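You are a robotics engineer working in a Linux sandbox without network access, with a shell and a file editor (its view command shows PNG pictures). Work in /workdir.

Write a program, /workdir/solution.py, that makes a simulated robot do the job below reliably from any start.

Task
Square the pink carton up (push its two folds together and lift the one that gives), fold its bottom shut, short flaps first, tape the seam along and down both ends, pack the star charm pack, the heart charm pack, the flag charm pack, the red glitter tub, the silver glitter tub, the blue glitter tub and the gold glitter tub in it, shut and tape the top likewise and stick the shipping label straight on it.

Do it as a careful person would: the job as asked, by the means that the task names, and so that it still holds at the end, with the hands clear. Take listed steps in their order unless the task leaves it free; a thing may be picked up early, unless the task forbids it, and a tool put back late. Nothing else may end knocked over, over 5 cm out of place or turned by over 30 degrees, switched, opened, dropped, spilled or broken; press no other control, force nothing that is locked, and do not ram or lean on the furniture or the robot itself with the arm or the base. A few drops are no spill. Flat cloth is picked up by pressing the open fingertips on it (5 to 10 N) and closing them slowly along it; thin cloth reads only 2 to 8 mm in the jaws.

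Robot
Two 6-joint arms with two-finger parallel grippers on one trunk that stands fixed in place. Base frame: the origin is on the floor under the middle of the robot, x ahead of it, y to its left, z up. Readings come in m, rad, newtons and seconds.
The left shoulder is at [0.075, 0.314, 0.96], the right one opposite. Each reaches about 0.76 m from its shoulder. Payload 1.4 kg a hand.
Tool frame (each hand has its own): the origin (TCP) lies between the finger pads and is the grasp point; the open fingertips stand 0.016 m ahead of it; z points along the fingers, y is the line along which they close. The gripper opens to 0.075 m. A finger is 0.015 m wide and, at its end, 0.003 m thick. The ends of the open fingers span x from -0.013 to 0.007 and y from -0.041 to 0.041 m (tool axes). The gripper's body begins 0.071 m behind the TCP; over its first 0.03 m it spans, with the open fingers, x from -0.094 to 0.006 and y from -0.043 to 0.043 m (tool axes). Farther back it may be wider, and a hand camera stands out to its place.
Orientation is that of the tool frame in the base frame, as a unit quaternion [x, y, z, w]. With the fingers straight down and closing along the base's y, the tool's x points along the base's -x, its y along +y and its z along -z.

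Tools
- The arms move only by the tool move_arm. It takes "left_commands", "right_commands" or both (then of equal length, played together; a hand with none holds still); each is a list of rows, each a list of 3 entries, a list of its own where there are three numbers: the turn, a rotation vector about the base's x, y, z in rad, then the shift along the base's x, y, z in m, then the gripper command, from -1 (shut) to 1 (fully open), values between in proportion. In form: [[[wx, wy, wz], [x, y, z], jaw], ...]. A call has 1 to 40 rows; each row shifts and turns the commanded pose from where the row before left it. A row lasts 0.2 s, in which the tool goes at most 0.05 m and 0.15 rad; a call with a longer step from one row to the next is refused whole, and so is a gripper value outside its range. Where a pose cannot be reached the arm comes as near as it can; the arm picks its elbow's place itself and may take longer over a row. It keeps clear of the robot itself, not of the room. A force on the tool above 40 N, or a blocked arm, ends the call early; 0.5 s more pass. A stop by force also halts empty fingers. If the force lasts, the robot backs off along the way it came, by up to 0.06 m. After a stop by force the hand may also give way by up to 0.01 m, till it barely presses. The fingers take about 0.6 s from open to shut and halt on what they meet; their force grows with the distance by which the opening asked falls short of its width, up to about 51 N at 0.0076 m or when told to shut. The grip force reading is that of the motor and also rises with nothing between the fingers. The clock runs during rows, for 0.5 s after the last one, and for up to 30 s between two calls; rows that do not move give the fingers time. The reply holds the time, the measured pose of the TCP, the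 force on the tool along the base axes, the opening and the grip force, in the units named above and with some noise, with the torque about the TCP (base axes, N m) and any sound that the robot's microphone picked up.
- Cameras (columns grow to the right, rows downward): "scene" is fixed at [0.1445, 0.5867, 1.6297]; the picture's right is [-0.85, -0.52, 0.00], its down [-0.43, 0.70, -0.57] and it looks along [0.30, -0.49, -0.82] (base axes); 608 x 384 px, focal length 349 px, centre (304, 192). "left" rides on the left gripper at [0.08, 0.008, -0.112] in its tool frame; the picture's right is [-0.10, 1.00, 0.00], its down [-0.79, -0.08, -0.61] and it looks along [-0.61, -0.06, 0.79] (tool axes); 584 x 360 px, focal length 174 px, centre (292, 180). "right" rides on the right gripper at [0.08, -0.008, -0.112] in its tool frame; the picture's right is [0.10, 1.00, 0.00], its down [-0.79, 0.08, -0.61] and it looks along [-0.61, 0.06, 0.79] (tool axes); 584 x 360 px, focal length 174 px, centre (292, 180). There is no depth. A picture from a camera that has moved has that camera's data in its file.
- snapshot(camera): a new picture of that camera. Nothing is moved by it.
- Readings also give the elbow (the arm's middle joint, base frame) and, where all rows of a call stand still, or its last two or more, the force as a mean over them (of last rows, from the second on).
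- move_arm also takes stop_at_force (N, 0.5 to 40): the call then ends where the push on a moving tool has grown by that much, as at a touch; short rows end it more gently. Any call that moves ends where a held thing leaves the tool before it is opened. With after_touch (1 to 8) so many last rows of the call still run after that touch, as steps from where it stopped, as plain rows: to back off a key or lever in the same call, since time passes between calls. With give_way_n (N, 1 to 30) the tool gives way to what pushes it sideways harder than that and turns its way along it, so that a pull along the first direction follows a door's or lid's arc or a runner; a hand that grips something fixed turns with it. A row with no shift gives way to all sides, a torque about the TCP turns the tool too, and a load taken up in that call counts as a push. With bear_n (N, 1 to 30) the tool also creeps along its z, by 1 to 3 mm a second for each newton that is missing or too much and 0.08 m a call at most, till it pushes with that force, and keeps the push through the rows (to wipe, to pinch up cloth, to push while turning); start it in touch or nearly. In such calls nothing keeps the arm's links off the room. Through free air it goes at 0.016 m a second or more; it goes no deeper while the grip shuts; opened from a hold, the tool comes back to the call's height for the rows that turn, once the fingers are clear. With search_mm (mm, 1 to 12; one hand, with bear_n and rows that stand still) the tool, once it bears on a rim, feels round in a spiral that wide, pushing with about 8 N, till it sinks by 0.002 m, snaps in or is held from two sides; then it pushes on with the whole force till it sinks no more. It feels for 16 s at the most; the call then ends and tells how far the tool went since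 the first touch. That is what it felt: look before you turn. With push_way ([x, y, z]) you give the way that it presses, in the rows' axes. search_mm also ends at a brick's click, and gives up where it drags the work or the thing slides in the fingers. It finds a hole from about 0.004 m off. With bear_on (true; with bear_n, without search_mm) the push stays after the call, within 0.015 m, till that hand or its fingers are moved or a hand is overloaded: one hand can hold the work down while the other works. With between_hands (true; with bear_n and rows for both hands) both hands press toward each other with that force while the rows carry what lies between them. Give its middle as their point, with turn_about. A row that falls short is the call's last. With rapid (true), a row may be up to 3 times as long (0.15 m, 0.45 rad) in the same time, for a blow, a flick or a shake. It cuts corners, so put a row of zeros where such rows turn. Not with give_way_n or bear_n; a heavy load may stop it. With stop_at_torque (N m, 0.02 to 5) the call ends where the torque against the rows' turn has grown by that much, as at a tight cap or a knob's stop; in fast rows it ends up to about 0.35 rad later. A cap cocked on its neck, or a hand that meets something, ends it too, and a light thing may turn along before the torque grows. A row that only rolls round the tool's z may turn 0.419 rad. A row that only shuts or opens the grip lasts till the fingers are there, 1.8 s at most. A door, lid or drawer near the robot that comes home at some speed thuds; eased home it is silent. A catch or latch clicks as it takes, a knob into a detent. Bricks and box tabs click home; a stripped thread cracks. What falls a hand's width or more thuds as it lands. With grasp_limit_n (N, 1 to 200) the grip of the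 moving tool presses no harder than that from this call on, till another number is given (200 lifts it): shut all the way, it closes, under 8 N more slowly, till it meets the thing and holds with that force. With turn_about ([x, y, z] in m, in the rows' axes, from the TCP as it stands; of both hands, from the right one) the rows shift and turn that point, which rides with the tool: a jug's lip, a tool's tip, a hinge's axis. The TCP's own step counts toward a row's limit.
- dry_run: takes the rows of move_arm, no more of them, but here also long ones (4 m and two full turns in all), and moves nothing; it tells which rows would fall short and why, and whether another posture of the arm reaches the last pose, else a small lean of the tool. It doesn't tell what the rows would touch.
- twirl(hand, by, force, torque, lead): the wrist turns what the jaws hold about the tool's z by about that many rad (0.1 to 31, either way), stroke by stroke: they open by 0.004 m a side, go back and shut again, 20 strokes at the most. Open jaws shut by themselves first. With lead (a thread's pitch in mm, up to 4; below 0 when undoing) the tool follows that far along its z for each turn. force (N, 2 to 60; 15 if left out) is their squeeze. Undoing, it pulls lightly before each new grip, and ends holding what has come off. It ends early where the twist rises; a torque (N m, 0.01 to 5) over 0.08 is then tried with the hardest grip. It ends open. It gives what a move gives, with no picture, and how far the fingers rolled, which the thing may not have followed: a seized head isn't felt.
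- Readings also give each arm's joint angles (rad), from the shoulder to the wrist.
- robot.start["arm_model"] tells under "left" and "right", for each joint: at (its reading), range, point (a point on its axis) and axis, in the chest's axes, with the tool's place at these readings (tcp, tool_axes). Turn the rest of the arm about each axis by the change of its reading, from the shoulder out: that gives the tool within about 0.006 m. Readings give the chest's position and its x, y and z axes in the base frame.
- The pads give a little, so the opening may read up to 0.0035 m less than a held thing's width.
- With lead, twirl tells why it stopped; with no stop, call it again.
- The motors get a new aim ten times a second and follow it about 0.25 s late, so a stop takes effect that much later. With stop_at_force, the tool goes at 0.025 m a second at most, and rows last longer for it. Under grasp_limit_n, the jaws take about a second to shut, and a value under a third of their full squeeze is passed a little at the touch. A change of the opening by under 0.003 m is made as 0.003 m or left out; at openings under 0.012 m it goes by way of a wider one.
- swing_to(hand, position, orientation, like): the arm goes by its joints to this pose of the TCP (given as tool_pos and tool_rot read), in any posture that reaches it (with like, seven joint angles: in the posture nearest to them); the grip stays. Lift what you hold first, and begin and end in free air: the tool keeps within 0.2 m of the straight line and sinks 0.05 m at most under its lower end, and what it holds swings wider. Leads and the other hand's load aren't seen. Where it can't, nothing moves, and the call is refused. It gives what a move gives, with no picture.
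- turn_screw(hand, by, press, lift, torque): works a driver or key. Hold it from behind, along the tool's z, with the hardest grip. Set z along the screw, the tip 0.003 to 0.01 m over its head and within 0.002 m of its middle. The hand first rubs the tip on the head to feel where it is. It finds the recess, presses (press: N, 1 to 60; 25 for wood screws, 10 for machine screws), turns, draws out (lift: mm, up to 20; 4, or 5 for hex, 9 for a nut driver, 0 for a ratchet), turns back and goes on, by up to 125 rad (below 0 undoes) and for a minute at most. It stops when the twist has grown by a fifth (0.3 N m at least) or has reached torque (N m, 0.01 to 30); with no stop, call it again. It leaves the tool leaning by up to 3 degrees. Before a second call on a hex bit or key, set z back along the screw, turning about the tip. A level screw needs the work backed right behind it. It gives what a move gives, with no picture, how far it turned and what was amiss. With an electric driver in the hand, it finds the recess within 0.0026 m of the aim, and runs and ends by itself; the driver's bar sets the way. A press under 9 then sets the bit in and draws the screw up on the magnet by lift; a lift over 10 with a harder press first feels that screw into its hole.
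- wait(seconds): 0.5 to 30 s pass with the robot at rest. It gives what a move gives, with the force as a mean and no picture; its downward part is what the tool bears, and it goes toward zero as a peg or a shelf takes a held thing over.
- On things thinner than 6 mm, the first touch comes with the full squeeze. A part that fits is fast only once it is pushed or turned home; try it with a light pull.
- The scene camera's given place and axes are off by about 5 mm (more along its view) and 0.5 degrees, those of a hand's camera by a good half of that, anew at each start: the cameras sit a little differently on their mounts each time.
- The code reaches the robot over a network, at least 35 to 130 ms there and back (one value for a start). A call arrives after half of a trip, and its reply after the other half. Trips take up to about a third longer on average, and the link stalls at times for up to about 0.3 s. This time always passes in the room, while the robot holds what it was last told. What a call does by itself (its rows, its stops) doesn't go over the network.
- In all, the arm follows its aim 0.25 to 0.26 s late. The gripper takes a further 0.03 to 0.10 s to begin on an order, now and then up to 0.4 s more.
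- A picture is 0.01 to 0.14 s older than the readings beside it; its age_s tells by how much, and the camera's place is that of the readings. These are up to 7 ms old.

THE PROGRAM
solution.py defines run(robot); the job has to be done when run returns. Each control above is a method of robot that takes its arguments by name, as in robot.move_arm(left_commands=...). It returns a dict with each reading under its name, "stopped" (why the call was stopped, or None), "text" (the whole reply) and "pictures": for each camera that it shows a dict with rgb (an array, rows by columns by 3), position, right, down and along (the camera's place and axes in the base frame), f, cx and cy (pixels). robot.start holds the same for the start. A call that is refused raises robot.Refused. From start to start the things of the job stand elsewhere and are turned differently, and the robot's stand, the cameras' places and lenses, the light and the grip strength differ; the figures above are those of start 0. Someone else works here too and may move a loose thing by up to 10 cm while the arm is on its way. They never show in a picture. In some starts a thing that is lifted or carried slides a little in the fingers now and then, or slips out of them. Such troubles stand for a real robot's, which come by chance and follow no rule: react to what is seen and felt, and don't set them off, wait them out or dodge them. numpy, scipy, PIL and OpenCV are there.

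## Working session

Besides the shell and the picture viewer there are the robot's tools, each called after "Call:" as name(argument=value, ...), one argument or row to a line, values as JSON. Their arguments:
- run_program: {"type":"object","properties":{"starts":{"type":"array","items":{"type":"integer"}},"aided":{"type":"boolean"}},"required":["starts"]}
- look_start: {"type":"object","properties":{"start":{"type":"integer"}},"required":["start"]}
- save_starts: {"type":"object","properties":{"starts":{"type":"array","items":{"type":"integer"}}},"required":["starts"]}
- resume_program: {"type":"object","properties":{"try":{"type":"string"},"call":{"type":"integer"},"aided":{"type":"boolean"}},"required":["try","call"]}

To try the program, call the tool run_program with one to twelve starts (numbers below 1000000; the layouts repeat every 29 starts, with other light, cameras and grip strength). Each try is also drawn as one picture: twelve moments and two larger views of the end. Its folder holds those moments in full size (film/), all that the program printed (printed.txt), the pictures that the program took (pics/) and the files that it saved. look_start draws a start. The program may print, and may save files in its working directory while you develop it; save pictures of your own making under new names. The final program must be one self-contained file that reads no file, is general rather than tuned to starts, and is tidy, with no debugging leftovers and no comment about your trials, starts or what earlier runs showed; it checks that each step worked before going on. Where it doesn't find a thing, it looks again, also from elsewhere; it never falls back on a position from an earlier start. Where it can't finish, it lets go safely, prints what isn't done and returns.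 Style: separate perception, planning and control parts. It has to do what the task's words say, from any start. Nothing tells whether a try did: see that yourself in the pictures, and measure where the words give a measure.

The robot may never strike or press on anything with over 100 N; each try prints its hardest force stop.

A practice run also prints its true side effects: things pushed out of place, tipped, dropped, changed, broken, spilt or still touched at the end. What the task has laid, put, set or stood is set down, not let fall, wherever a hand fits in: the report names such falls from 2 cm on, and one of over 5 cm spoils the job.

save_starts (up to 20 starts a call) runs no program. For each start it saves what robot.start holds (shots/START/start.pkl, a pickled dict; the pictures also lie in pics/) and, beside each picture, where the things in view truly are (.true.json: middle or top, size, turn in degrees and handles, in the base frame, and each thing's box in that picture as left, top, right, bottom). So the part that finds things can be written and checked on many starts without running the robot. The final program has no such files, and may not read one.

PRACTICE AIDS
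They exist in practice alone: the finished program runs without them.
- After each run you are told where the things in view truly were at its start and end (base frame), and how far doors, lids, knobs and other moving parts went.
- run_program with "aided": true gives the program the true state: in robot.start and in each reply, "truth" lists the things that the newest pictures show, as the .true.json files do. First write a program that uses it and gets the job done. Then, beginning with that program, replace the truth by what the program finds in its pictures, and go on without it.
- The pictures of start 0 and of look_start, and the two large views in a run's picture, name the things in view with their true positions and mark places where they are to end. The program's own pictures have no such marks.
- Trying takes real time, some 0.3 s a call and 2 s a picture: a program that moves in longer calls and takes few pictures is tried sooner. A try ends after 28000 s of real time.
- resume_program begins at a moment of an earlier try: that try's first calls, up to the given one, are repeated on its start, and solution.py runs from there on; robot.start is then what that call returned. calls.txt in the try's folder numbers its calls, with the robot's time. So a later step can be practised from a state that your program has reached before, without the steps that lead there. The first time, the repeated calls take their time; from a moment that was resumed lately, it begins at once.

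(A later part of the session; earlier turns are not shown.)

Call:
run_program(
  starts=[172,187,199,174,179,183,207],
  aided=true,
)

```text
start 172: the program ran to its end; ended at 352 s after 260 calls; force stops 0; side effects: none; picture: runs/080_start172/film.png
truly, at the start (base frame, m): pink carton middle [0.51, -0.17, 0.742], turned -90.0 degrees; star charm pack middle [0.483, 0.03, 0.753], turned 96.0 degrees; pink carton inside top [0.465, -0.171, 0.818], turned -90.0 degrees; heart charm pack middle [0.469, 0.144, 0.753], turned 110.0 degrees; flag charm pack middle [0.659, 0.079, 0.753], turned 159.0 degrees; red glitter tub middle [0.645, -0.007, 0.758], turned -132.0 degrees; silver glitter tub middle [0.675, 0.244, 0.758], turned 34.0 degrees; blue glitter tub middle [0.447, 0.24, 0.758], turned 79.0 degrees; gold glitter tub middle [0.575, 0.103, 0.758], turned 99.0 degrees; shipping label middle [0.745, 0.026, 0.815], turned -80.0 degrees; pink carton left bottom flap middle [0.425, -0.136, 0.748], turned to 0.0 degrees (shut 90.0, open 0.0); pink carton front bottom flap middle [0.421, -0.171, 0.742], turned to 0.0 degrees (shut 90.0, open 0.0); pink carton left wall middle [0.51, -0.135, 0.748], turned to 2.0 degrees (shut 90.0, open 0.0); pink carton back bottom flap middle [0.422, -0.321, 0.751], turned to 0.0 degrees (shut 90.0, open 0.0); pink carton right bottom flap middle [0.426, -0.356, 0.744], turned to -0.0 degrees (shut 90.0, open 0.0); pink carton back wall middle [0.511, -0.32, 0.751], turned to 178.0 degrees (shut 90.0, open 0.0)
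truly, at the end (base frame, m): pink carton middle [0.56, -0.096, 0.866], turned 139.0 degrees; star charm pack middle [0.547, 0.189, 0.753], turned 36.0 degrees; heart charm pack middle [0.469, 0.144, 0.753], turned 110.0 degrees; red glitter tub middle [0.646, -0.004, 0.758], turned -131.0 degrees; blue glitter tub middle [0.447, 0.24, 0.758], turned 79.0 degrees; shipping label middle [0.745, 0.026, 0.815], turned -80.0 degrees; pink carton back wall middle [0.458, -0.211, 0.866], turned to 91.0 degrees (shut 90.0, open 0.0); pink carton back bottom flap middle [0.476, -0.191, 0.945], turned to 43.7 degrees (shut 90.0, open 0.0); pink carton back top flap middle [0.459, -0.21, 0.778], turned to 1.3 degrees (shut 90.0, open 0.0); ball of twine middle [0.55, 0.3, 0.775], turned 40.0 degrees; pink carton left bottom flap middle [0.566, -0.201, 0.915], turned to 87.8 degrees (shut 90.0, open 0.0); pink carton right bottom flap middle [0.453, -0.106, 0.915], turned to 87.2 degrees (shut 90.0, open 0.0); blue tape gun middle [0.531, -0.591, 0.769], turned 36.0 degrees; pink carton left wall middle [0.594, -0.226, 0.866], turned to 89.0 degrees (shut 90.0, open 0.0); pink carton right wall middle [0.424, -0.081, 0.866], turned to 89.0 degrees (shut 90.0, open 0.0); pink carton front bottom flap middle [0.54, -0.118, 0.941], turned to 51.8 degrees (shut 90.0, open 0.0)
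truly, parts that move: pink carton left bottom flap turns from 90 (shut) to 0 (open) degrees: 0 at the start, 0 to 129.3 on the way, 87.8 at the end; pink carton front bottom flap turns from 90 (shut) to 0 (open) degrees: 0 at the start, -10.9 to 90.3 on the way, 51.8 at the end; pink carton left wall turns from 90 (shut) to 0 (open) degrees: 2 at the start, 2 to 135.1 on the way, 89 at the end; pink carton back bottom flap turns from 90 (shut) to 0 (open) degrees: 0 at the start, -39.1 to 88.8 on the way, 43.7 at the end; pink carton right bottom flap turns from 90 (shut) to 0 (open) degrees: -0 at the start, -0 to 135.2 on the way, 87.2 at the end; pink carton back wall turns from 90 (shut) to 0 (open) degrees: 178 at the start, 45 to 178 on the way, 91 at the end; pink carton right wall turns from 90 (shut) to 0 (open) degrees: 2 at the start, 2 to 135.1 on the way, 89 at the end; pink carton left top flap turns from 90 (shut) to 0 (open) degrees: 0 at the start, 0 to 0.3 on the way, 0.3 at the end
2,2,-2) C(590,-169,866) y97 t90 bbf=-17 bw=93 lbf=68 lw=87 rbf=70 rw=87
[232] 208 l(-2,3,0) r(0,0,0) C(590,-169,866) y97 t90 bbf=-17 bw=93 lbf=68 lw=87 rbf=70 rw=87
[234] 210 l(-2,1,-1) r(0,0,0) C(590,-169,866) y97 t90 bbf=-17 bw=93 lbf=68 rbf=70 rw=87
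[235] 211 l(1,0,-2) r(0,1,0) C(590,-169,866) y97 t90 bbf=-17 bw=93 lbf=68 rbf=70 rw=87
[237] 212 l(1,-2,1) r(0,1,0) C(594,-168,867) y96 t90 bbf=-17 bw=91 fbf=5 lbf=68 rbf=70 rw=89
[238] 181 l(1,-2,1) r(-5,-2,1) C(594,-168,867) y97 t90 bbf=-17 bw=91 fbf=5 lbf=68 lw=89 rbf=70 rw=89
[239] 183 l(1,-2,1) r(-1,3,1) C(594,-168,867) y97 t90 bbf=-17 bw=91 fbf=5 lbf=79 lw=89 rbf=70 rw=89
[240] 183 l(1,-2,1) r(-1,4,1) C(594,-169,866) y97 t90 bbf=-17 bw=90 fbf=5 lbf=88 rbf=82 rw=90
[242] 183 l(1,-2,1) r(-1,1,-2) C(594,-169,866) y97 t90 bbf=-17 bw=90 fbf=5 lbf=99 rbf=101 rw=90
[242] 183 l(1,-2,1) r(-1,0,-3) C(594,-169,866) y97 t90 bbf=-17 bw=90 fbf=5 lbf=99 rbf=102 rw=90
[244] 186 l(1,-3,0) r(-2,-1,-3) C(593,-169,866) y97 t90 bbf=-17 bw=90 fbf=14 lbf=99 rbf=102 rw=90
[245] 186 l(-1,-4,0) r(-1,-1,-4) C(593,-170,866) y97 t90 bbf=-17 bw=90 fbf=30 lbf=100 rbf=103 rw=90
[246] 186 l(0,-2,0) r(-1,-2,-4) C(593,-170,866) y97 t90 bbf=-17 bw=90 fbf=45 lbf=100 rbf=103 rw=90
[248] 188 l(3,1,1) r(6,2,1) C(600,-166,868) y99 t91 bbf=-17 bw=91 fbf=46 lbf=88 rbf=86 rw=89
[250] 189 l(3,1,0) r(1,4,2) C(600,-166,868) y99 t91 bbf=-17 bw=91 fbf=46 lbf=88 rbf=86 rw=89
[251] 191 l(2,2,-1) r(1,4,2) C(599,-164,866) y99 t90 bbf=-17 bw=91 fbf=58 lbf=88 rbf=87 rw=89
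[252] 191 l(0,1,-2) r(1,4,2) C(599,-163,866) y99 t90 bbf=-17 bw=91 fbf=71 lbf=89 rbf=88 rw=89
[254] 193 l(4,0,4) r(1,4,2) C(603,-166,872) y99 t92 bbf=-17 bw=91 fbf=39 lbf=87 rbf=84 rw=89
[255] 217 l(4,0,0) r(1,4,2) C(602,-166,871) y99 t92 bbf=-17 bw=91 fbf=39 lbf=87 rbf=84 rw=89
[256] 217 l(-5,-6,-1) r(1,4,1) C(578,-157,867) y107 t90 bbf=-17 bw=91 fbf=38 lbf=87 rbf=84 rw=89
[258] 217 l(-3,-3,-2) r(0,4,1) C(571,-130,866) y123 t90 bbf=-17 bw=91 fbf=38 lbf=87 rbf=84 rw=89
[259] 217 l(0,2,-1) r(0,4,1) C(558,-105,867) y138 t90 bbf=-17 bw=91 fbf=38 lbf=87 rbf=84 rw=89
[260] 217 l(0,3,-1) r(0,4,1) C(558,-103,867) y139 t90 bbf=-17 bw=91 fbf=38 lbf=87 rbf=84 rw=89
[261] 218 l(-1,1,-1) r(0,4,1) C(558,-103,866) y139 t90 bbf=-17 bw=91 fbf=33 lbf=87 rbf=83 rw=89
[263] 218 l(1,-3,-1) r(0,4,1) C(557,-102,866) y139 t90 bbf=-17 bw=91 fbf=33 lbf=87 rbf=83 rw=89
[265] 219 l(4,0,3) r(0,2,1) C(557,-102,866) y139 t90 bbf=-17 bw=91 fbf=33 lbf=87 lw=89 rbf=83 rw=89
[330] RECOVERED

start 187: the program ran to its end; ended at 987 s after 627 calls; force stops 0; side effects: none; picture: runs/080_start187/film.png
truly, at the start (base frame, m): star charm pack middle [0.519, 0.144, 0.753], turned -88.0 degrees; pink carton inside top [0.489, -0.14, 0.818], turned -90.0 degrees; heart charm pack middle [0.572, 0.222, 0.753], turned -11.0 degrees; flag charm pack middle [0.596, 0.036, 0.753], turned 66.0 degrees; red glitter tub middle [0.507, 0.028, 0.758], turned -87.0 degrees; silver glitter tub middle [0.451, 0.146, 0.758], turned -176.0 degrees; blue glitter tub middle [0.638, 0.126, 0.758], turned -174.0 degrees; gold glitter tub middle [0.453, 0.317, 0.758], turned -122.0 degrees; shipping label middle [0.732, 0.116, 0.815], turned -70.0 degrees; pink carton left bottom flap middle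 [0.448, -0.106, 0.748], turned to 0.0 degrees (shut 90.0, open 0.0); pink carton front bottom flap middle [0.444, -0.141, 0.742], turned to 0.0 degrees (shut 90.0, open 0.0); pink carton left wall middle [0.533, -0.105, 0.748], turned to 2.0 degrees (shut 90.0, open 0.0); pink carton back bottom flap middle [0.445, -0.291, 0.751], turned to 0.0 degrees (shut 90.0, open 0.0); ball of twine middle [0.55, 0.35, 0.775], turned 40.0 degrees; pink carton right bottom flap middle [0.449, -0.326, 0.744], turned to -0.0 degrees (shut 90.0, open 0.0); pink carton back wall middle [0.534, -0.29, 0.751], turned to 178.0 degrees (shut 90.0, open 0.0)
truly, at the end (base frame, m): pink carton middle [0.551, 0.013, 0.866], turned 175.0 degrees; star charm pack middle [0.472, 0.23, 0.753], turned -28.0 degrees; heart charm pack middle [0.572, 0.222, 0.753], turned -11.0 degrees; silver glitter tub middle [0.451, 0.146, 0.758], turned -176.0 degrees; gold glitter tub middle [0.453, 0.317, 0.758], turned -122.0 degrees; shipping label middle [0.732, 0.116, 0.815], turned -70.0 degrees; ball of twine middle [0.55, 0.35, 0.775], turned 40.0 degrees; blue tape gun middle [0.562, -0.49, 0.769], turned 45.0 degrees; pink carton back wall middle [0.535, -0.14, 0.866], turned to 90.7 degrees (shut 90.0, open 0.0); pink carton back bottom flap middle [0.538, -0.114, 0.945], turned to 43.3 degrees (shut 90.0, open 0.0); pink carton right wall middle [0.432, -0.054, 0.866], turned to 89.3 degrees (shut 90.0, open 0.0); pink carton right bottom flap middle [0.47, -0.057, 0.915], turned to 87.0 degrees (shut 90.0, open 0.0); pink carton back top flap middle [0.536, -0.139, 0.778], turned to 1.0 degrees (shut 90.0, open 0.0); pink carton right top flap middle [0.432, -0.054, 0.782], turned to -0.0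 degrees (shut 90.0, open 0.0)
truly, parts that move: pink carton left bottom flap turns from 90 (shut) to 0 (open) degrees: 0 at the start, 0 to 132.7 on the way, 87.5 at the end; pink carton front bottom flap turns from 90 (shut) to 0 (open) degrees: 0 at the start, -11.5 to 90.3 on the way, 50.9 at the end; pink carton left wall turns from 90 (shut) to 0 (open) degrees: 2 at the start, 2 to 135 on the way, 89.3 at the end; pink carton back bottom flap turns from 90 (shut) to 0 (open) degrees: 0 at the start, -37.6 to 89.2 on the way, 43.3 at the end; pink carton right bottom flap turns from 90 (shut) to 0 (open) degrees: -0 at the start, -0 to 135.8 on the way, 87 at the end; pink carton back wall turns from 90 (shut) to 0 (open) degrees: 178 at the start, 45 to 178 on the way, 90.7 at the end; pink carton right wall turns from 90 (shut) to 0 (open) degrees: 2 at the start, 2 to 135 on the way, 89.3 at the end; pink carton left top flap turns from 90 (shut) to 0 (open) degrees: 0 at the start, 0 to 0 on the way, 0 at the end
      ! {'stopped': 'stopped in row 19 (right hand): the held thing left the tool; the commanded pose is now the measured one', 'stopped in row 19 (right hand)': 'the held thing 
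## c254 ['go:19', 'travel:222', 'move:140', 'play:163']
Trying again to x: the arm was stopped: stopped in row 19 (right hand): the held thing left the tool; the commanded pose is now the measured one.
[382] gun (652,-440,769) y70 a0 true (653,-441,769) y71.0 t0
   drag (-116,-31) [413] gun (542,-470,769) y75 a0 true (540,-474,769) y77.0 t0
[464] gun (561,-462,769) y44 a0 true (561,-463,769) y45.0 t0
[478] RECOVERED
[485] DROP
      ! {'heard': 'thud'}
Trying again to x: forced.
[517] gun (552,-444,769) y101 a0 true (552,-445,769) y102.0 t0
   swing  [550] gun (468,-427,769) y36 a0 true (469,-428,769) y36.0 t0
[596] gun (533,-468,769) y50 a0 true (533,-469,769) y50.0 t0
[610] RECOVERED
## c411 ['go:19', 'travel:216', 'expect:18']
Trying again to x: the right hand can't reach where it has to go.
[621] DROP
Trying again to x: forced.
[654] gun (588,-383,790) y164 a-90 true (588,-382,789) y163.0 t90
   drag (-22,-77) [687] gun (589,-391,790) y166 a-90 true (591,-392,789) y165.0 t90
   drag (-20,-77) [720] gun (591,-394,790) y166 a-90 true (593,-395,789) y166.0 t90
   drag (-19,-78) [753] gun (592,-403,790) y170 a-90 true (593,-403,789) y169.0 t90
   drag (-15,-79) [785] gun (576,-460,767) y-177 a180 true (576,-460,767) y-178.0 t176
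   swing  [820] gun (544,-347,767) y-103 a180 true (545,-347,767) y-103.0 t176
   tip  [867] gun (595,-514,790) y-91 a-90 true (596,-518,789) y-91.0 t90
   tip  [909] gun (614,-485,769) y-92 a0 true (616,-489,769) y-93.0 t0
[937] gun (614,-486,769) y-92 a0 true (616,-489,769) y-93.0 t0
[973] RECOVERED

start 199: the program ran to its end; ended at 531 s after 359 calls; force stops 0; side effects: none; picture: runs/080_start199/film.png
truly, at the start (base frame, m): pink carton middle [0.431, -0.277, 0.742], turned -97.0 degrees; star charm pack middle [0.44, -0.007, 0.753], turned -46.0 degrees; pink carton inside top [0.387, -0.272, 0.818], turned -97.0 degrees; heart charm pack middle [0.531, -0.028, 0.753], turned -96.0 degrees; flag charm pack middle [0.546, 0.127, 0.753], turned -65.0 degrees; red glitter tub middle [0.283, -0.03, 0.758], turned 168.0 degrees; silver glitter tub middle [0.288, -0.095, 0.758], turned 83.0 degrees; blue glitter tub middle [0.366, 0.085, 0.758], turned -90.0 degrees; gold glitter tub middle [0.424, 0.148, 0.758], turned 89.0 degrees; shipping label middle [0.614, -0.031, 0.815], turned -88.0 degrees; pink carton left bottom flap middle [0.351, -0.232, 0.748], turned to 0.0 degrees (shut 90.0, open 0.0); pink carton front bottom flap middle [0.343, -0.266, 0.742], turned to 0.0 degrees (shut 90.0, open 0.0); pink carton left wall middle [0.435, -0.242, 0.748], turned to 2.0 degrees (shut 90.0, open 0.0); ball of twine middle [0.4, 0.25, 0.775], turned 40.0 degrees; pink carton back bottom flap middle [0.324, -0.415, 0.751], turned to 0.0 degrees (shut 90.0, open 0.0); pink carton left top flap middle [0.52, -0.253, 0.748], turned to 0.0 degrees (shut 90.0, open 0.0)
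truly, at the end (base frame, m): pink carton middle [0.508, -0.094, 0.866], turned 139.0 degrees; star charm pack middle [0.454, 0.063, 0.753], turned 32.0 degrees; pink carton inside top [0.457, -0.152, 0.911], turned 139.0 degrees; heart charm pack middle [0.336, 0.172, 0.753], turned -36.0 degrees; flag charm pack middle [0.546, 0.127, 0.753], turned -65.0 degrees; red glitter tub middle [0.511, 0.189, 0.758], turned 169.0 degrees; silver glitter tub middle [0.509, 0.277, 0.758], turned 129.0 degrees; blue glitter tub middle [0.366, 0.085, 0.758], turned -90.0 degrees; gold glitter tub middle [0.424, 0.148, 0.758], turned 89.0 degrees; shipping label middle [0.614, -0.031, 0.815], turned -88.0 degrees; pink carton back wall middle [0.407, -0.21, 0.866], turned to 89.7 degrees (shut 90.0, open 0.0); pink carton back bottom flap middle [0.424, -0.19, 0.945], turned to 43.3 degrees (shut 90.0, open 0.0); ball of twine middle [0.4, 0.25, 0.775], turned 40.0 degrees; pink carton back top flap middle [0.408, -0.209, 0.778], turned to 1.7 degrees (shut 90.0, open 0.0); pink carton left bottom flap middle [0.512, -0.201, 0.915], turned to 86.7 degrees (shut 90.0, open 0.0); pink carton left wall middle [0.541, -0.226, 0.866], turned to 90.3 degrees (shut 90.0, open 0.0)
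truly, parts that move: pink carton left bottom flap turns from 90 (shut) to 0 (open) degrees: 0 at the start, 0 to 129.4 on the way, 86.7 at the end; pink carton front bottom flap turns from 90 (shut) to 0 (open) degrees: 0 at the start, -8.6 to 90.3 on the way, 51.2 at the end; pink carton left wall turns from 90 (shut) to 0 (open) degrees: 2 at the start, 2 to 135.1 on the way, 90.3 at the end; pink carton back bottom flap turns from 90 (shut) to 0 (open) degrees: 0 at the start, -35.3 to 87.5 on the way, 43.3 at the end; pink carton left top flap turns from 90 (shut) to 0 (open) degrees: 0 at the start, 0 to 0.5 on the way, 0.5 at the end; pink carton back wall turns from 90 (shut) to 0 (open) degrees: 178 at the start, 45 to 178 on the way, 89.7 at the end; pink carton back top flap turns from 90 (shut) to 0 (open) degrees: 0 at the start, 0 to 1.7 on the way, 1.7 at the end; pink carton front top flap turns from 90 (shut) to 0 (open) degrees: 0 at the start, 0 to 2.4 on the way, 1.2 at the end
## c66 ['make_room:63', 'make_room:196', 'clear:178', '<genexpr>:178', 'put_by:172']
Trying again to make room: the left hand missed the star charm pack.
[134] lying (428,-277) y-97 l89 f(-2,4,-1,-1) C(431,-277,742) y-97 t0 bw=178
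[426] DROP
      ! {'heard': 'thud'}
Trying again to x: forced.
[457] gun (638,-640,790) y125 a-90 true (647,-637,789) y124.0 t90
## c317 ['recover:80', 'retrieve:365', 'coax:344', 'expect:18']
Trying again to x: the tape gun can't be got at.
[490] gun (640,-638,790) y125 a-90 true (647,-637,789) y124.0 t90
## c337 ['recover:80', 'retrieve:365', 'coax:344', 'expect:18']
Trying again to x: the tape gun can't be got at.
[522] gun (638,-640,790) y125 a-90 true (647,-637,789) y124.0 t90
## c357 ['recover:80', 'retrieve:365', 'coax:344', 'expect:18']
Giving up: the tape gun can't be got at. Not done: x; x; x; put.

start 174: the program ran to its end; ended at 626 s after 422 calls; force stops 0; side effects: none; picture: runs/080_start174/film.png
truly, at the start (base frame, m): star charm pack middle [0.421, 0.162, 0.753], turned 93.0 degrees; pink carton inside top [0.47, -0.086, 0.818], turned -95.0 degrees; heart charm pack middle [0.429, 0.275, 0.753], turned 112.0 degrees; flag charm pack middle [0.509, 0.08, 0.753], turned -77.0 degrees; red glitter tub middle [0.516, 0.288, 0.758], turned 105.0 degrees; silver glitter tub middle [0.386, 0.087, 0.758], turned -147.0 degrees; blue glitter tub middle [0.54, 0.2, 0.758], turned -71.0 degrees; gold glitter tub middle [0.627, 0.279, 0.758], turned 29.0 degrees; shipping label middle [0.621, 0.141, 0.815], turned -70.0 degrees; pink carton front bottom flap middle [0.426, -0.083, 0.742], turned to 0.0 degrees (shut 90.0, open 0.0); pink carton left bottom flap middle [0.433, -0.048, 0.748], turned to 0.0 degrees (shut 90.0, open 0.0); pink carton back bottom flap middle [0.414, -0.232, 0.751], turned to 0.0 degrees (shut 90.0, open 0.0); pink carton left wall middle [0.518, -0.055, 0.748], turned to 2.0 degrees (shut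 90.0, open 0.0); ball of twine middle [0.45, 0.4, 0.775], turned 40.0 degrees; pink carton back wall middle [0.503, -0.239, 0.751], turned to 178.0 degrees (shut 90.0, open 0.0); pink carton left top flap middle [0.602, -0.061, 0.748], turned to 0.0 degrees (shut 90.0, open 0.0)
truly, at the end (base frame, m): pink carton middle [0.514, -0.084, 0.866], turned 142.0 degrees; star charm pack middle [0.379, 0.186, 0.753], turned 94.0 degrees; heart charm pack middle [0.429, 0.275, 0.753], turned 112.0 degrees; flag charm pack middle [0.354, 0.337, 0.753], turned -32.0 degrees; red glitter tub middle [0.516, 0.288, 0.758], turned 105.0 degrees; silver glitter tub middle [0.438, 0.126, 0.758], turned -149.0 degrees; blue glitter tub middle [0.54, 0.2, 0.758], turned -71.0 degrees; gold glitter tub middle [0.627, 0.279, 0.758], turned 29.0 degrees; shipping label middle [0.621, 0.141, 0.815], turned -70.0 degrees; ball of twine middle [0.45, 0.4, 0.775], turned 40.0 degrees; blue tape gun middle [0.475, -0.355, 0.789], turned 139.0 degrees; pink carton back wall middle [0.419, -0.205, 0.866], turned to 89.8 degrees (shut 90.0, open 0.0); pink carton back bottom flap middle [0.436, -0.184, 0.944], turned to 44.3 degrees (shut 90.0, open 0.0); pink carton back top flap middle [0.42, -0.204, 0.778], turned to 1.0 degrees (shut 90.0, open 0.0); pink carton left bottom flap middle [0.524, -0.19, 0.915], turned to 86.7 degrees (shut 90.0, open 0.0); pink carton right bottom flap middle [0.409, -0.098, 0.915], turned to 87.2 degrees (shut 90.0, open 0.0)
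truly, parts that move: pink carton front bottom flap turns from 90 (shut) to 0 (open) degrees: 0 at the start, -11.7 to 90.3 on the way, 50.7 at the end; pink carton left bottom flap turns from 90 (shut) to 0 (open) degrees: 0 at the start, 0 to 129.1 on the way, 86.7 at the end; pink carton back bottom flap turns from 90 (shut) to 0 (open) degrees: 0 at the start, -38.6 to 89.9 on the way, 44.3 at the end; pink carton left wall turns from 90 (shut) to 0 (open) degrees: 2 at the start, 2 to 135 on the way, 90.2 at the end; pink carton back wall turns from 90 (shut) to 0 (open) degrees: 178 at the start, 45 to 178 on the way, 89.8 at the end; pink carton left top flap turns from 90 (shut) to 0 (open) degrees: 0 at the start, 0 to 0.4 on the way, 0.4 at the end; pink carton back top flap turns from 90 (shut) to 0 (open) degrees: 0 at the start, -1.2 to 1.2 on the way, 1 at the end; pink carton front top flap turns from 90 (shut) to 0 (open) degrees: 0 at the start, 0 to 0 on the way, 0 at the end
[350] DROP
Trying again to x: forced.
[379] gun (443,-460,790) y127 a-90 true (443,-460,789) y128.0 t90
   drag (65,47) [408] gun (535,-430,769) y101 a0 true (535,-430,769) y102.0 t0
[441] RECOVERED
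[449] DROP
Trying again to x: forced.
[481] gun (498,-331,769) y108 a0 true (475,-355,789) y139.0 t90
[505] gun (473,-357,790) y139 a-90 true (475,-355,789) y139.0 t90
## c354 ['recover:80', 'retrieve:362', 'lay_aside:315', 'carry_to:297', 'take:222']
Trying again to x: the tape gun has fallen over.
[537] gun (493,-333,769) y111 a0 true (475,-355,789) y139.0 t90
[561] gun (473,-358,790) y139 a-90 true (475,-355,789) y139.0 t90
## c387 ['recover:80', 'retrieve:362', 'lay_aside:315', 'carry_to:297', 'take:222']
Trying again to x: the tape gun has fallen over.
[592] gun (495,-332,769) y110 a0 true (475,-355,789) y139.0 t90
[616] gun (473,-358,790) y139 a-90 true (475,-355,789) y139.0 t90
## c420 ['recover:80', 'retrieve:362', 'lay_aside:315', 'carry_to:297', 'take:222']
Giving up: the tape gun has fallen over. Not done: x; x; put.

start 179: the program ran to its end; ended at 977 s after 635 calls; force stops 1, the hardest at 40 N; side effects: none; picture: runs/080_start179/film.png
truly, at the start (base frame, m): pink carton middle [0.504, -0.208, 0.742], turned -79.0 degrees; star charm pack middle [0.403, 0.083, 0.753], turned 178.0 degrees; pink carton inside top [0.46, -0.217, 0.818], turned -79.0 degrees; heart charm pack middle [0.559, 0.085, 0.753], turned 1.0 degrees; flag charm pack middle [0.511, -0.04, 0.753], turned 170.0 degrees; red glitter tub middle [0.41, -0.017, 0.758], turned 84.0 degrees; silver glitter tub middle [0.593, 0.221, 0.758], turned -98.0 degrees; blue glitter tub middle [0.493, 0.18, 0.758], turned -136.0 degrees; gold glitter tub middle [0.362, -0.082, 0.758], turned -26.0 degrees; shipping label middle [0.683, 0.137, 0.815], turned -102.0 degrees; pink carton left bottom flap middle [0.414, -0.191, 0.748], turned to 0.0 degrees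 (shut 90.0, open 0.0); pink carton front bottom flap middle [0.417, -0.226, 0.742], turned to 0.0 degrees (shut 90.0, open 0.0); pink carton left wall middle [0.497, -0.174, 0.748], turned to 2.0 degrees (shut 90.0, open 0.0); ball of twine middle [0.5, 0.3, 0.775], turned 40.0 degrees; pink carton left top flap middle [0.58, -0.157, 0.748], turned to 0.0 degrees (shut 90.0, open 0.0); pink carton back bottom flap middle [0.446, -0.373, 0.751], turned to 0.0 degrees (shut 90.0, open 0.0)
truly, at the end (base frame, m): pink carton middle [0.562, -0.087, 0.866], turned 140.0 degrees; flag charm pack middle [0.418, 0.186, 0.753], turned -125.0 degrees; red glitter tub middle [0.485, 0.08, 0.758], turned 68.0 degrees; silver glitter tub middle [0.593, 0.221, 0.758], turned -98.0 degrees; blue glitter tub middle [0.493, 0.18, 0.758], turned -136.0 degrees; gold glitter tub middle [0.562, 0.158, 0.758], turned -25.0 degrees; shipping label middle [0.683, 0.137, 0.815], turned -102.0 degrees; pink carton back wall middle [0.463, -0.204, 0.866], turned to 90.2 degrees (shut 90.0, open 0.0); pink carton back bottom flap middle [0.48, -0.184, 0.945], turned to 44.0 degrees (shut 90.0, open 0.0); ball of twine middle [0.5, 0.3, 0.775], turned 40.0 degrees; blue tape gun middle [0.514, -0.505, 0.769], turned 46.0 degrees; pink carton back top flap middle [0.464, -0.204, 0.778], turned to 1.4 degrees (shut 90.0, open 0.0); pink carton left bottom flap middle [0.569, -0.193, 0.915], turned to 87.2 degrees (shut 90.0, open 0.0); pink carton right bottom flap middle [0.456, -0.098, 0.915], turned to 86.9 degrees (shut 90.0, open 0.0); pink carton left wall middle [0.598, -0.218, 0.866], turned to 89.8 degrees (shut 90.0, open 0.0); pink carton right wall middle [0.427, -0.074, 0.866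], turned to 89.8 degrees (shut 90.0, open 0.0)
truly, parts that move: pink carton left bottom flap turns from 90 (shut) to 0 (open) degrees: 0 at the start, 0 to 130.1 on the way, 87.2 at the end; pink carton front bottom flap turns from 90 (shut) to 0 (open) degrees: 0 at the start, -8 to 90.3 on the way, 51.2 at the end; pink carton left wall turns from 90 (shut) to 0 (open) degrees: 2 at the start, 2 to 135.1 on the way, 89.8 at the end; pink carton left top flap turns from 90 (shut) to 0 (open) degrees: 0 at the start, 0 to 0 on the way, -0 at the end; pink carton back bottom flap turns from 90 (shut) to 0 (open) degrees: 0 at the start, -38.8 to 88.8 on the way, 44 at the end; pink carton back wall turns from 90 (shut) to 0 (open) degrees: 178 at the start, 45 to 178 on the way, 90.2 at the end; pink carton front top flap turns from 90 (shut) to 0 (open) degrees: 0 at the start, 0 to 4.7 on the way, 1.9 at the end; pink carton back top flap turns from 90 (shut) to 0 (open) degrees: 0 at the start, -0.6 to 1.9 on the way, 1.4 at the end
      ! {'stopped': 'stopped in row 5 (right hand): the force on the tool passed its limit at 40 N (the readings are from after the stop); the commanded pose is now the measured 
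## c110 ['cleared:55', 'square:70', 'move:140', 'play:163']
Trying again to square the carton up: the arm was stopped: stopped in row 5 (right hand): the force on the tool passed its limit at 40 N (the readings are from after the stop); the commanded pose is now the measured one.
[187] lying (502,-187) y-78 l82 f(-1,3,0,3) C(502,-189,742) y-79 t0 bw=172 lw=8
      ! {'stopped': 'stopped in row 4 (right hand): the held thing left the tool; the commanded pose is now the measured one', 'stopped in row 4 (right hand)': 'the held thing le
[432] DROP
Trying again to x: forced.
[466] gun (567,-350,769) y-157 a0 true (565,-354,769) y-157.0 t0
   drag (-85,-85) [497] gun (489,-442,769) y-158 a0 true (487,-444,769) y-158.0 t0
[534] RECOVERED
[542] DROP
      ! {'heard': 'thud'}
Trying again to x: forced.
[574] gun (549,-521,769) y74 a0 true (548,-520,769) y76.0 t0
   swing  [608] gun (486,-476,769) y6 a0 true (486,-476,769) y7.0 t0
[642] RECOVERED
[647] DROP
      ! {'right hand out of reach, approached as far as the arm can': "row 1 (row 1: the arm can't take that pose from this posture; short by 0.0 m and 0.087 rad)"}
## c439 ['go:19', 'travel:222', 'move:140', 'play:163']
Trying again to x: the arm was stopped: right hand out of reach, approached as far as the arm can.
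[684] gun (596,-452,790) y138 a-90 true (594,-452,789) y136.0 t90
## c460 ['recover:77', 'let_go:72', 'put:287', 'gun:162', 'expect:18']
Trying again to x: the tape gun has fallen over.
[718] gun (596,-452,790) y138 a-90 true (594,-452,789) y136.0 t90
   drag (-55,-58) [748] gun (547,-491,767) y152 a180 true (551,-489,767) y150.0 t176
   drag (-80,0) [776] gun (482,-490,767) y165 a180 true (483,-487,767) y163.0 t176
   swing  [811] gun (481,-452,767) y-116 a180 true (480,-451,767) y-116.0 t176
   tip  [842] gun (481,-452,767) y-115 a180 true (480,-451,767) y-116.0 t176
[887] gun (528,-512,790) y-63 a-90 true (527,-514,789) y-62.0 t90
   tip  [927] gun (556,-500,769) y-65 a0 true (556,-502,769) y-65.0 t0
[963] RECOVERED

start 183: the program ran to its end; ended at 770 s after 494 calls; force stops 2, the hardest at 59 N; side effects: none; picture: runs/080_start183/film.png
truly, at the start (base frame, m): star charm pack middle [0.41, 0.022, 0.753], turned 94.0 degrees; pink carton inside top [0.45, -0.136, 0.818], turned -87.0 degrees; heart charm pack middle [0.57, 0.234, 0.753], turned -142.0 degrees; flag charm pack middle [0.549, 0.045, 0.753], turned 98.0 degrees; red glitter tub middle [0.565, 0.123, 0.758], turned -38.0 degrees; silver glitter tub middle [0.457, 0.229, 0.758], turned -145.0 degrees; blue glitter tub middle [0.371, 0.196, 0.758], turned -102.0 degrees; gold glitter tub middle [0.399, 0.103, 0.758], turned -121.0 degrees; shipping label middle [0.647, 0.134, 0.815], turned -93.0 degrees; pink carton left bottom flap middle [0.408, -0.103, 0.748], turned to 0.0 degrees (shut 90.0, open 0.0); pink carton front bottom flap middle [0.406, -0.138, 0.742], turned to 0.0 degrees (shut 90.0, open 0.0); pink carton left wall middle [0.493, -0.099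, 0.748], turned to 2.0 degrees (shut 90.0, open 0.0); pink carton back bottom flap middle [0.413, -0.288, 0.751], turned to 0.0 degrees (shut 90.0, open 0.0); pink carton left top flap middle [0.578, -0.094, 0.748], turned to 0.0 degrees (shut 90.0, open 0.0); pink carton right bottom flap middle [0.419, -0.323, 0.744], turned to -0.0 degrees (shut 90.0, open 0.0); ball of twine middle [0.45, 0.35, 0.775], turned 40.0 degrees
truly, at the end (base frame, m): pink carton middle [0.592, 0.003, 0.866], turned 122.0 degrees; star charm pack middle [0.564, 0.382, 0.753], turned 155.0 degrees; pink carton inside top [0.527, -0.038, 0.911], turned 122.0 degrees; silver glitter tub middle [0.457, 0.229, 0.758], turned -145.0 degrees; blue glitter tub middle [0.371, 0.196, 0.758], turned -102.0 degrees; ball of twine middle [0.45, 0.35, 0.775], turned 40.0 degrees; blue tape gun middle [0.458, -0.292, 0.789], turned 117.0 degrees; pink carton back wall middle [0.461, -0.078, 0.866], turned to 90.4 degrees (shut 90.0, open 0.0); pink carton back bottom flap middle [0.482, -0.065, 0.946], turned to 41.5 degrees (shut 90.0, open 0.0); pen pot middle [0.44, -0.745, 0.789], turned 0.0 degrees; pink carton right wall middle [0.467, 0.057, 0.866], turned to 89.6 degrees (shut 90.0, open 0.0); pink carton left bottom flap middle [0.566, -0.1, 0.915], turned to 87.2 degrees (shut 90.0, open 0.0); pink carton left wall middle [0.586, -0.133, 0.866], turned to 89.6 degrees (shut 90.0, open 0.0); ball of twine middle [0.66, 0.32, 0.775], turned 0.0 degrees; pink carton back top flap middle [0.462, -0.078, 0.778], turned to 1.1 degrees (shut 90.0, open 0.0); pink carton right bottom flap middle [0.487, 0.025, 0.915], turned to 86.7 degrees (shut 90.0, open 0.0)
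truly, parts that move: pink carton left bottom flap turns from 90 (shut) to 0 (open) degrees: 0 at the start, 0 to 131.6 on the way, 87.2 at the end; pink carton front bottom flap turns from 90 (shut) to 0 (open) degrees: 0 at the start, -11.5 to 90.3 on the way, 50.4 at the end; pink carton left wall turns from 90 (shut) to 0 (open) degrees: 2 at the start, 2 to 135 on the way, 89.6 at the end; pink carton back bottom flap turns from 90 (shut) to 0 (open) degrees: 0 at the start, -39.7 to 85.2 on the way, 41.5 at the end; pink carton left top flap turns from 90 (shut) to 0 (open) degrees: 0 at the start, 0 to 1.3 on the way, 1.3 at the end; pink carton right bottom flap turns from 90 (shut) to 0 (open) degrees: -0 at the start, -0 to 136.7 on the way, 86.7 at the end; pink carton right wall turns from 90 (shut) to 0 (open) degrees: 2 at the start, 2 to 135 on the way, 89.6 at the end; pink carton back wall turns from 90 (shut) to 0 (open) degrees: 178 at the start, 45 to 178 on the way, 90.4 at the end
[376] DROP
      ! {'heard': 'thud'}
Trying again to x: forced.
[408] gun (638,-503,790) y97 a-90 true (641,-501,789) y96.0 t90
   drag (-79,-9) [440] gun (584,-499,767) y106 a180 true (587,-500,767) y105.0 t176
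   swing  [474] gun (546,-484,767) y25 a180 true (547,-485,767) y24.0 t176
   tip  [520] gun (539,-508,790) y-10 a-90 true (539,-509,789) y-11.0 t90
   tip  [560] gun (548,-486,769) y-37 a0 true (548,-485,769) y-38.0 t0
[598] RECOVERED
[603] DROP
Trying again to x: forced.
[634] gun (476,-319,769) y111 a0 true (461,-337,789) y134.0 t90
[660] gun (478,-315,769) y109 a0 true (461,-337,789) y134.0 t90
      ! {'stopped': 'stopped in row 2 (right hand): the force on the tool passed its limit at 59 N (the readings are from after the stop); the commanded pose is now the measured 
## c430 ['recover:80', 'retrieve:362', 'lay_aside:315', 'carry_to:297', 'take:230']
Trying again to x: the arm was stopped: stopped in row 2 (right hand): the force on the tool passed its limit at 59 N (the readings are from after the stop); the commanded pose is now the measured one.
[704] gun (461,-297,769) y109 a0 true (446,-319,789) y133.0 t90
[728] gun (459,-301,769) y111 a0 true (446,-319,789) y133.0 t90
      ! {'stopped': 'stopped in row 2 (right hand): the force on the tool passed its limit at 56 N (the readings are from after the stop); the commanded pose is now the measured 
## c471 ['take_for_taping:247', 'carry_to:297', 'take:230', 'descend:27', 'move:140']
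Trying again to x: the arm was stopped: stopped in row 2 (right hand): the force on the tool passed its limit at 56 N (the readings are from after the stop); the commanded pose is now the measured one.
## c491 ['take_for_taping:247', 'carry_to:297', 'take:231', 'grip:45', 'expect:18']
Giving up: the right hand missed the tape gun. Not done: x; x; put.

start 207: the program ran to its end; ended at 698 s after 470 calls; force stops 3, the hardest at 56 N; side effects: none; picture: runs/080_start207/film.png
truly, at the start (base frame, m): pink carton middle [0.456, -0.229, 0.742], turned -109.0 degrees; star charm pack middle [0.423, 0.026, 0.753], turned -105.0 degrees; pink carton inside top [0.414, -0.215, 0.818], turned -109.0 degrees; heart charm pack middle [0.43, 0.13, 0.753], turned -78.0 degrees; flag charm pack middle [0.49, -0.065, 0.753], turned -175.0 degrees; red glitter tub middle [0.501, 0.116, 0.758], turned 80.0 degrees; silver glitter tub middle [0.269, -0.16, 0.758], turned -9.0 degrees; blue glitter tub middle [0.32, 0.071, 0.758], turned 123.0 degrees; gold glitter tub middle [0.291, -0.072, 0.758], turned -95.0 degrees; shipping label middle [0.589, 0.011, 0.815], turned -97.0 degrees; pink carton back bottom flap middle [0.324, -0.342, 0.751], turned to 0.0 degrees (shut 90.0, open 0.0); pink carton front bottom flap middle [0.372, -0.201, 0.742], turned to 0.0 degrees (shut 90.0, open 0.0); pink carton back wall middle [0.408, -0.371, 0.751], turned to 178.0 degrees (shut 90.0, open 0.0); pink carton left bottom flap middle [0.387, -0.169, 0.748], turned to 0.0 degrees (shut 90.0, open 0.0); pink carton right bottom flap middle [0.316, -0.377, 0.744], turned to -0.0 degrees (shut 90.0, open 0.0); pink carton left wall middle [0.467, -0.196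, 0.748], turned to 2.0 degrees (shut 90.0, open 0.0)
truly, at the end (base frame, m): pink carton middle [0.503, -0.088, 0.866], turned 141.0 degrees; star charm pack middle [0.334, 0.155, 0.753], turned -165.0 degrees; heart charm pack middle [0.43, 0.13, 0.753], turned -78.0 degrees; flag charm pack middle [0.529, 0.188, 0.753], turned -130.0 degrees; silver glitter tub middle [0.269, -0.16, 0.758], turned -9.0 degrees; blue glitter tub middle [0.32, 0.071, 0.758], turned 123.0 degrees; gold glitter tub middle [0.523, 0.293, 0.758], turned -50.0 degrees; shipping label middle [0.589, 0.011, 0.815], turned -97.0 degrees; blue tape gun middle [0.453, -0.326, 0.789], turned 126.0 degrees; pink carton back wall middle [0.404, -0.206, 0.866], turned to 90.9 degrees (shut 90.0, open 0.0); pink carton back bottom flap middle [0.42, -0.186, 0.945], turned to 42.9 degrees (shut 90.0, open 0.0); ball of twine middle [0.4, 0.25, 0.775], turned 40.0 degrees; pink carton back top flap middle [0.404, -0.205, 0.778], turned to 1.1 degrees (shut 90.0, open 0.0); pink carton left bottom flap middle [0.511, -0.193, 0.915], turned to 87.7 degrees (shut 90.0, open 0.0); pink carton left wall middle [0.54, -0.218, 0.866], turned to 89.1 degrees (shut 90.0, open 0.0); pink carton right bottom flap middle [0.396, -0.101, 0.915], turned to 87.2 degrees (shut 90.0, open 0.0)
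truly, parts that move: pink carton back bottom flap turns from 90 (shut) to 0 (open) degrees: 0 at the start, -38.4 to 88.1 on the way, 42.9 at the end; pink carton front bottom flap turns from 90 (shut) to 0 (open) degrees: 0 at the start, -8.8 to 90.3 on the way, 51.7 at the end; pink carton back wall turns from 90 (shut) to 0 (open) degrees: 178 at the start, 45 to 178 on the way, 90.9 at the end; pink carton left bottom flap turns from 90 (shut) to 0 (open) degrees: 0 at the start, 0 to 131.8 on the way, 87.7 at the end; pink carton right bottom flap turns from 90 (shut) to 0 (open) degrees: -0 at the start, -0 to 134.4 on the way, 87.2 at the end; pink carton left wall turns from 90 (shut) to 0 (open) degrees: 2 at the start, 2 to 135.1 on the way, 89.1 at the end; pink carton right wall turns from 90 (shut) to 0 (open) degrees: 2 at the start, 2 to 135 on the way, 89.1 at the end; pink carton right top flap turns from 90 (shut) to 0 (open) degrees: -0 at the start, -0 to -0 on the way, -0 at the end
[370] DROP
Trying again to x: forced.
[400] gun (491,-515,790) y105 a-90 true (496,-512,789) y105.0 t90
   drag (77,20) [430] gun (566,-506,769) y96 a0 true (567,-504,769) y98.0 t0
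   drag (-120,0) [459] gun (442,-503,769) y101 a0 true (444,-502,769) y102.0 t0
[490] RECOVERED
[498] DROP
      ! {'right hand out of reach, approached as far as the arm can': "row 1 (row 1: the arm can't take that pose from this posture; short by 0.0 m and 0.105 rad)"}
## c350 ['go:19', 'travel:222', 'move:140', 'play:163']
Trying again to x: the arm was stopped: right hand out of reach, approached as far as the arm can.
[533] gun (477,-329,769) y104 a0 true (463,-348,789) y127.0 t90
[570] gun (477,-329,769) y104 a0 true (463,-348,789) y127.0 t90
      ! {'stopped': 'stopped in row 2 (right hand): the force on the tool passed its limit at 40 N (the readings are from after the stop); the commanded pose is now the measured 
## c396 ['take_for_taping:247', 'carry_to:297', 'take:230', 'descend:25', 'track:185']
Trying again to x: the arm was stopped: stopped in row 2 (right hand): the force on the tool passed its limit at 40 N (the readings are from after the stop); the commanded pose is now the measured one.
[614] gun (481,-320,769) y100 a0 true (461,-346,789) y126.0 t90
      ! {'stopped': 'stopped in row 2 (right hand): the force on the tool passed its limit at 56 N (the readings are from after the stop); the commanded pose is now the measured 
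## c424 ['take_for_taping:247', 'carry_to:297', 'take:230', 'descend:27', 'move:140']
Trying again to x: the arm was stopped: stopped in row 2 (right hand): the force on the tool passed its limit at 56 N (the readings are from after the stop); the commanded pose is now the measured one.
[660] gun (476,-301,769) y99 a0 true (455,-329,789) y126.0 t90
[683] gun (475,-303,769) y99 a0 true (455,-329,789) y126.0 t90
      ! {'stopped': 'stopped in row 2 (right hand): the force on the tool passed its limit at 40 N (the readings are from after the stop); the commanded pose is now the measured 
## c466 ['take_for_taping:247', 'carry_to:297', 'take:230', 'descend:25', 'track:185']
Giving up: the arm was stopped: stopped in row 2 (right hand): the force on the tool passed its limit at 40 N (the readings are from after the stop); the commanded pose is now the measured one. Not done: x; x; put.
```

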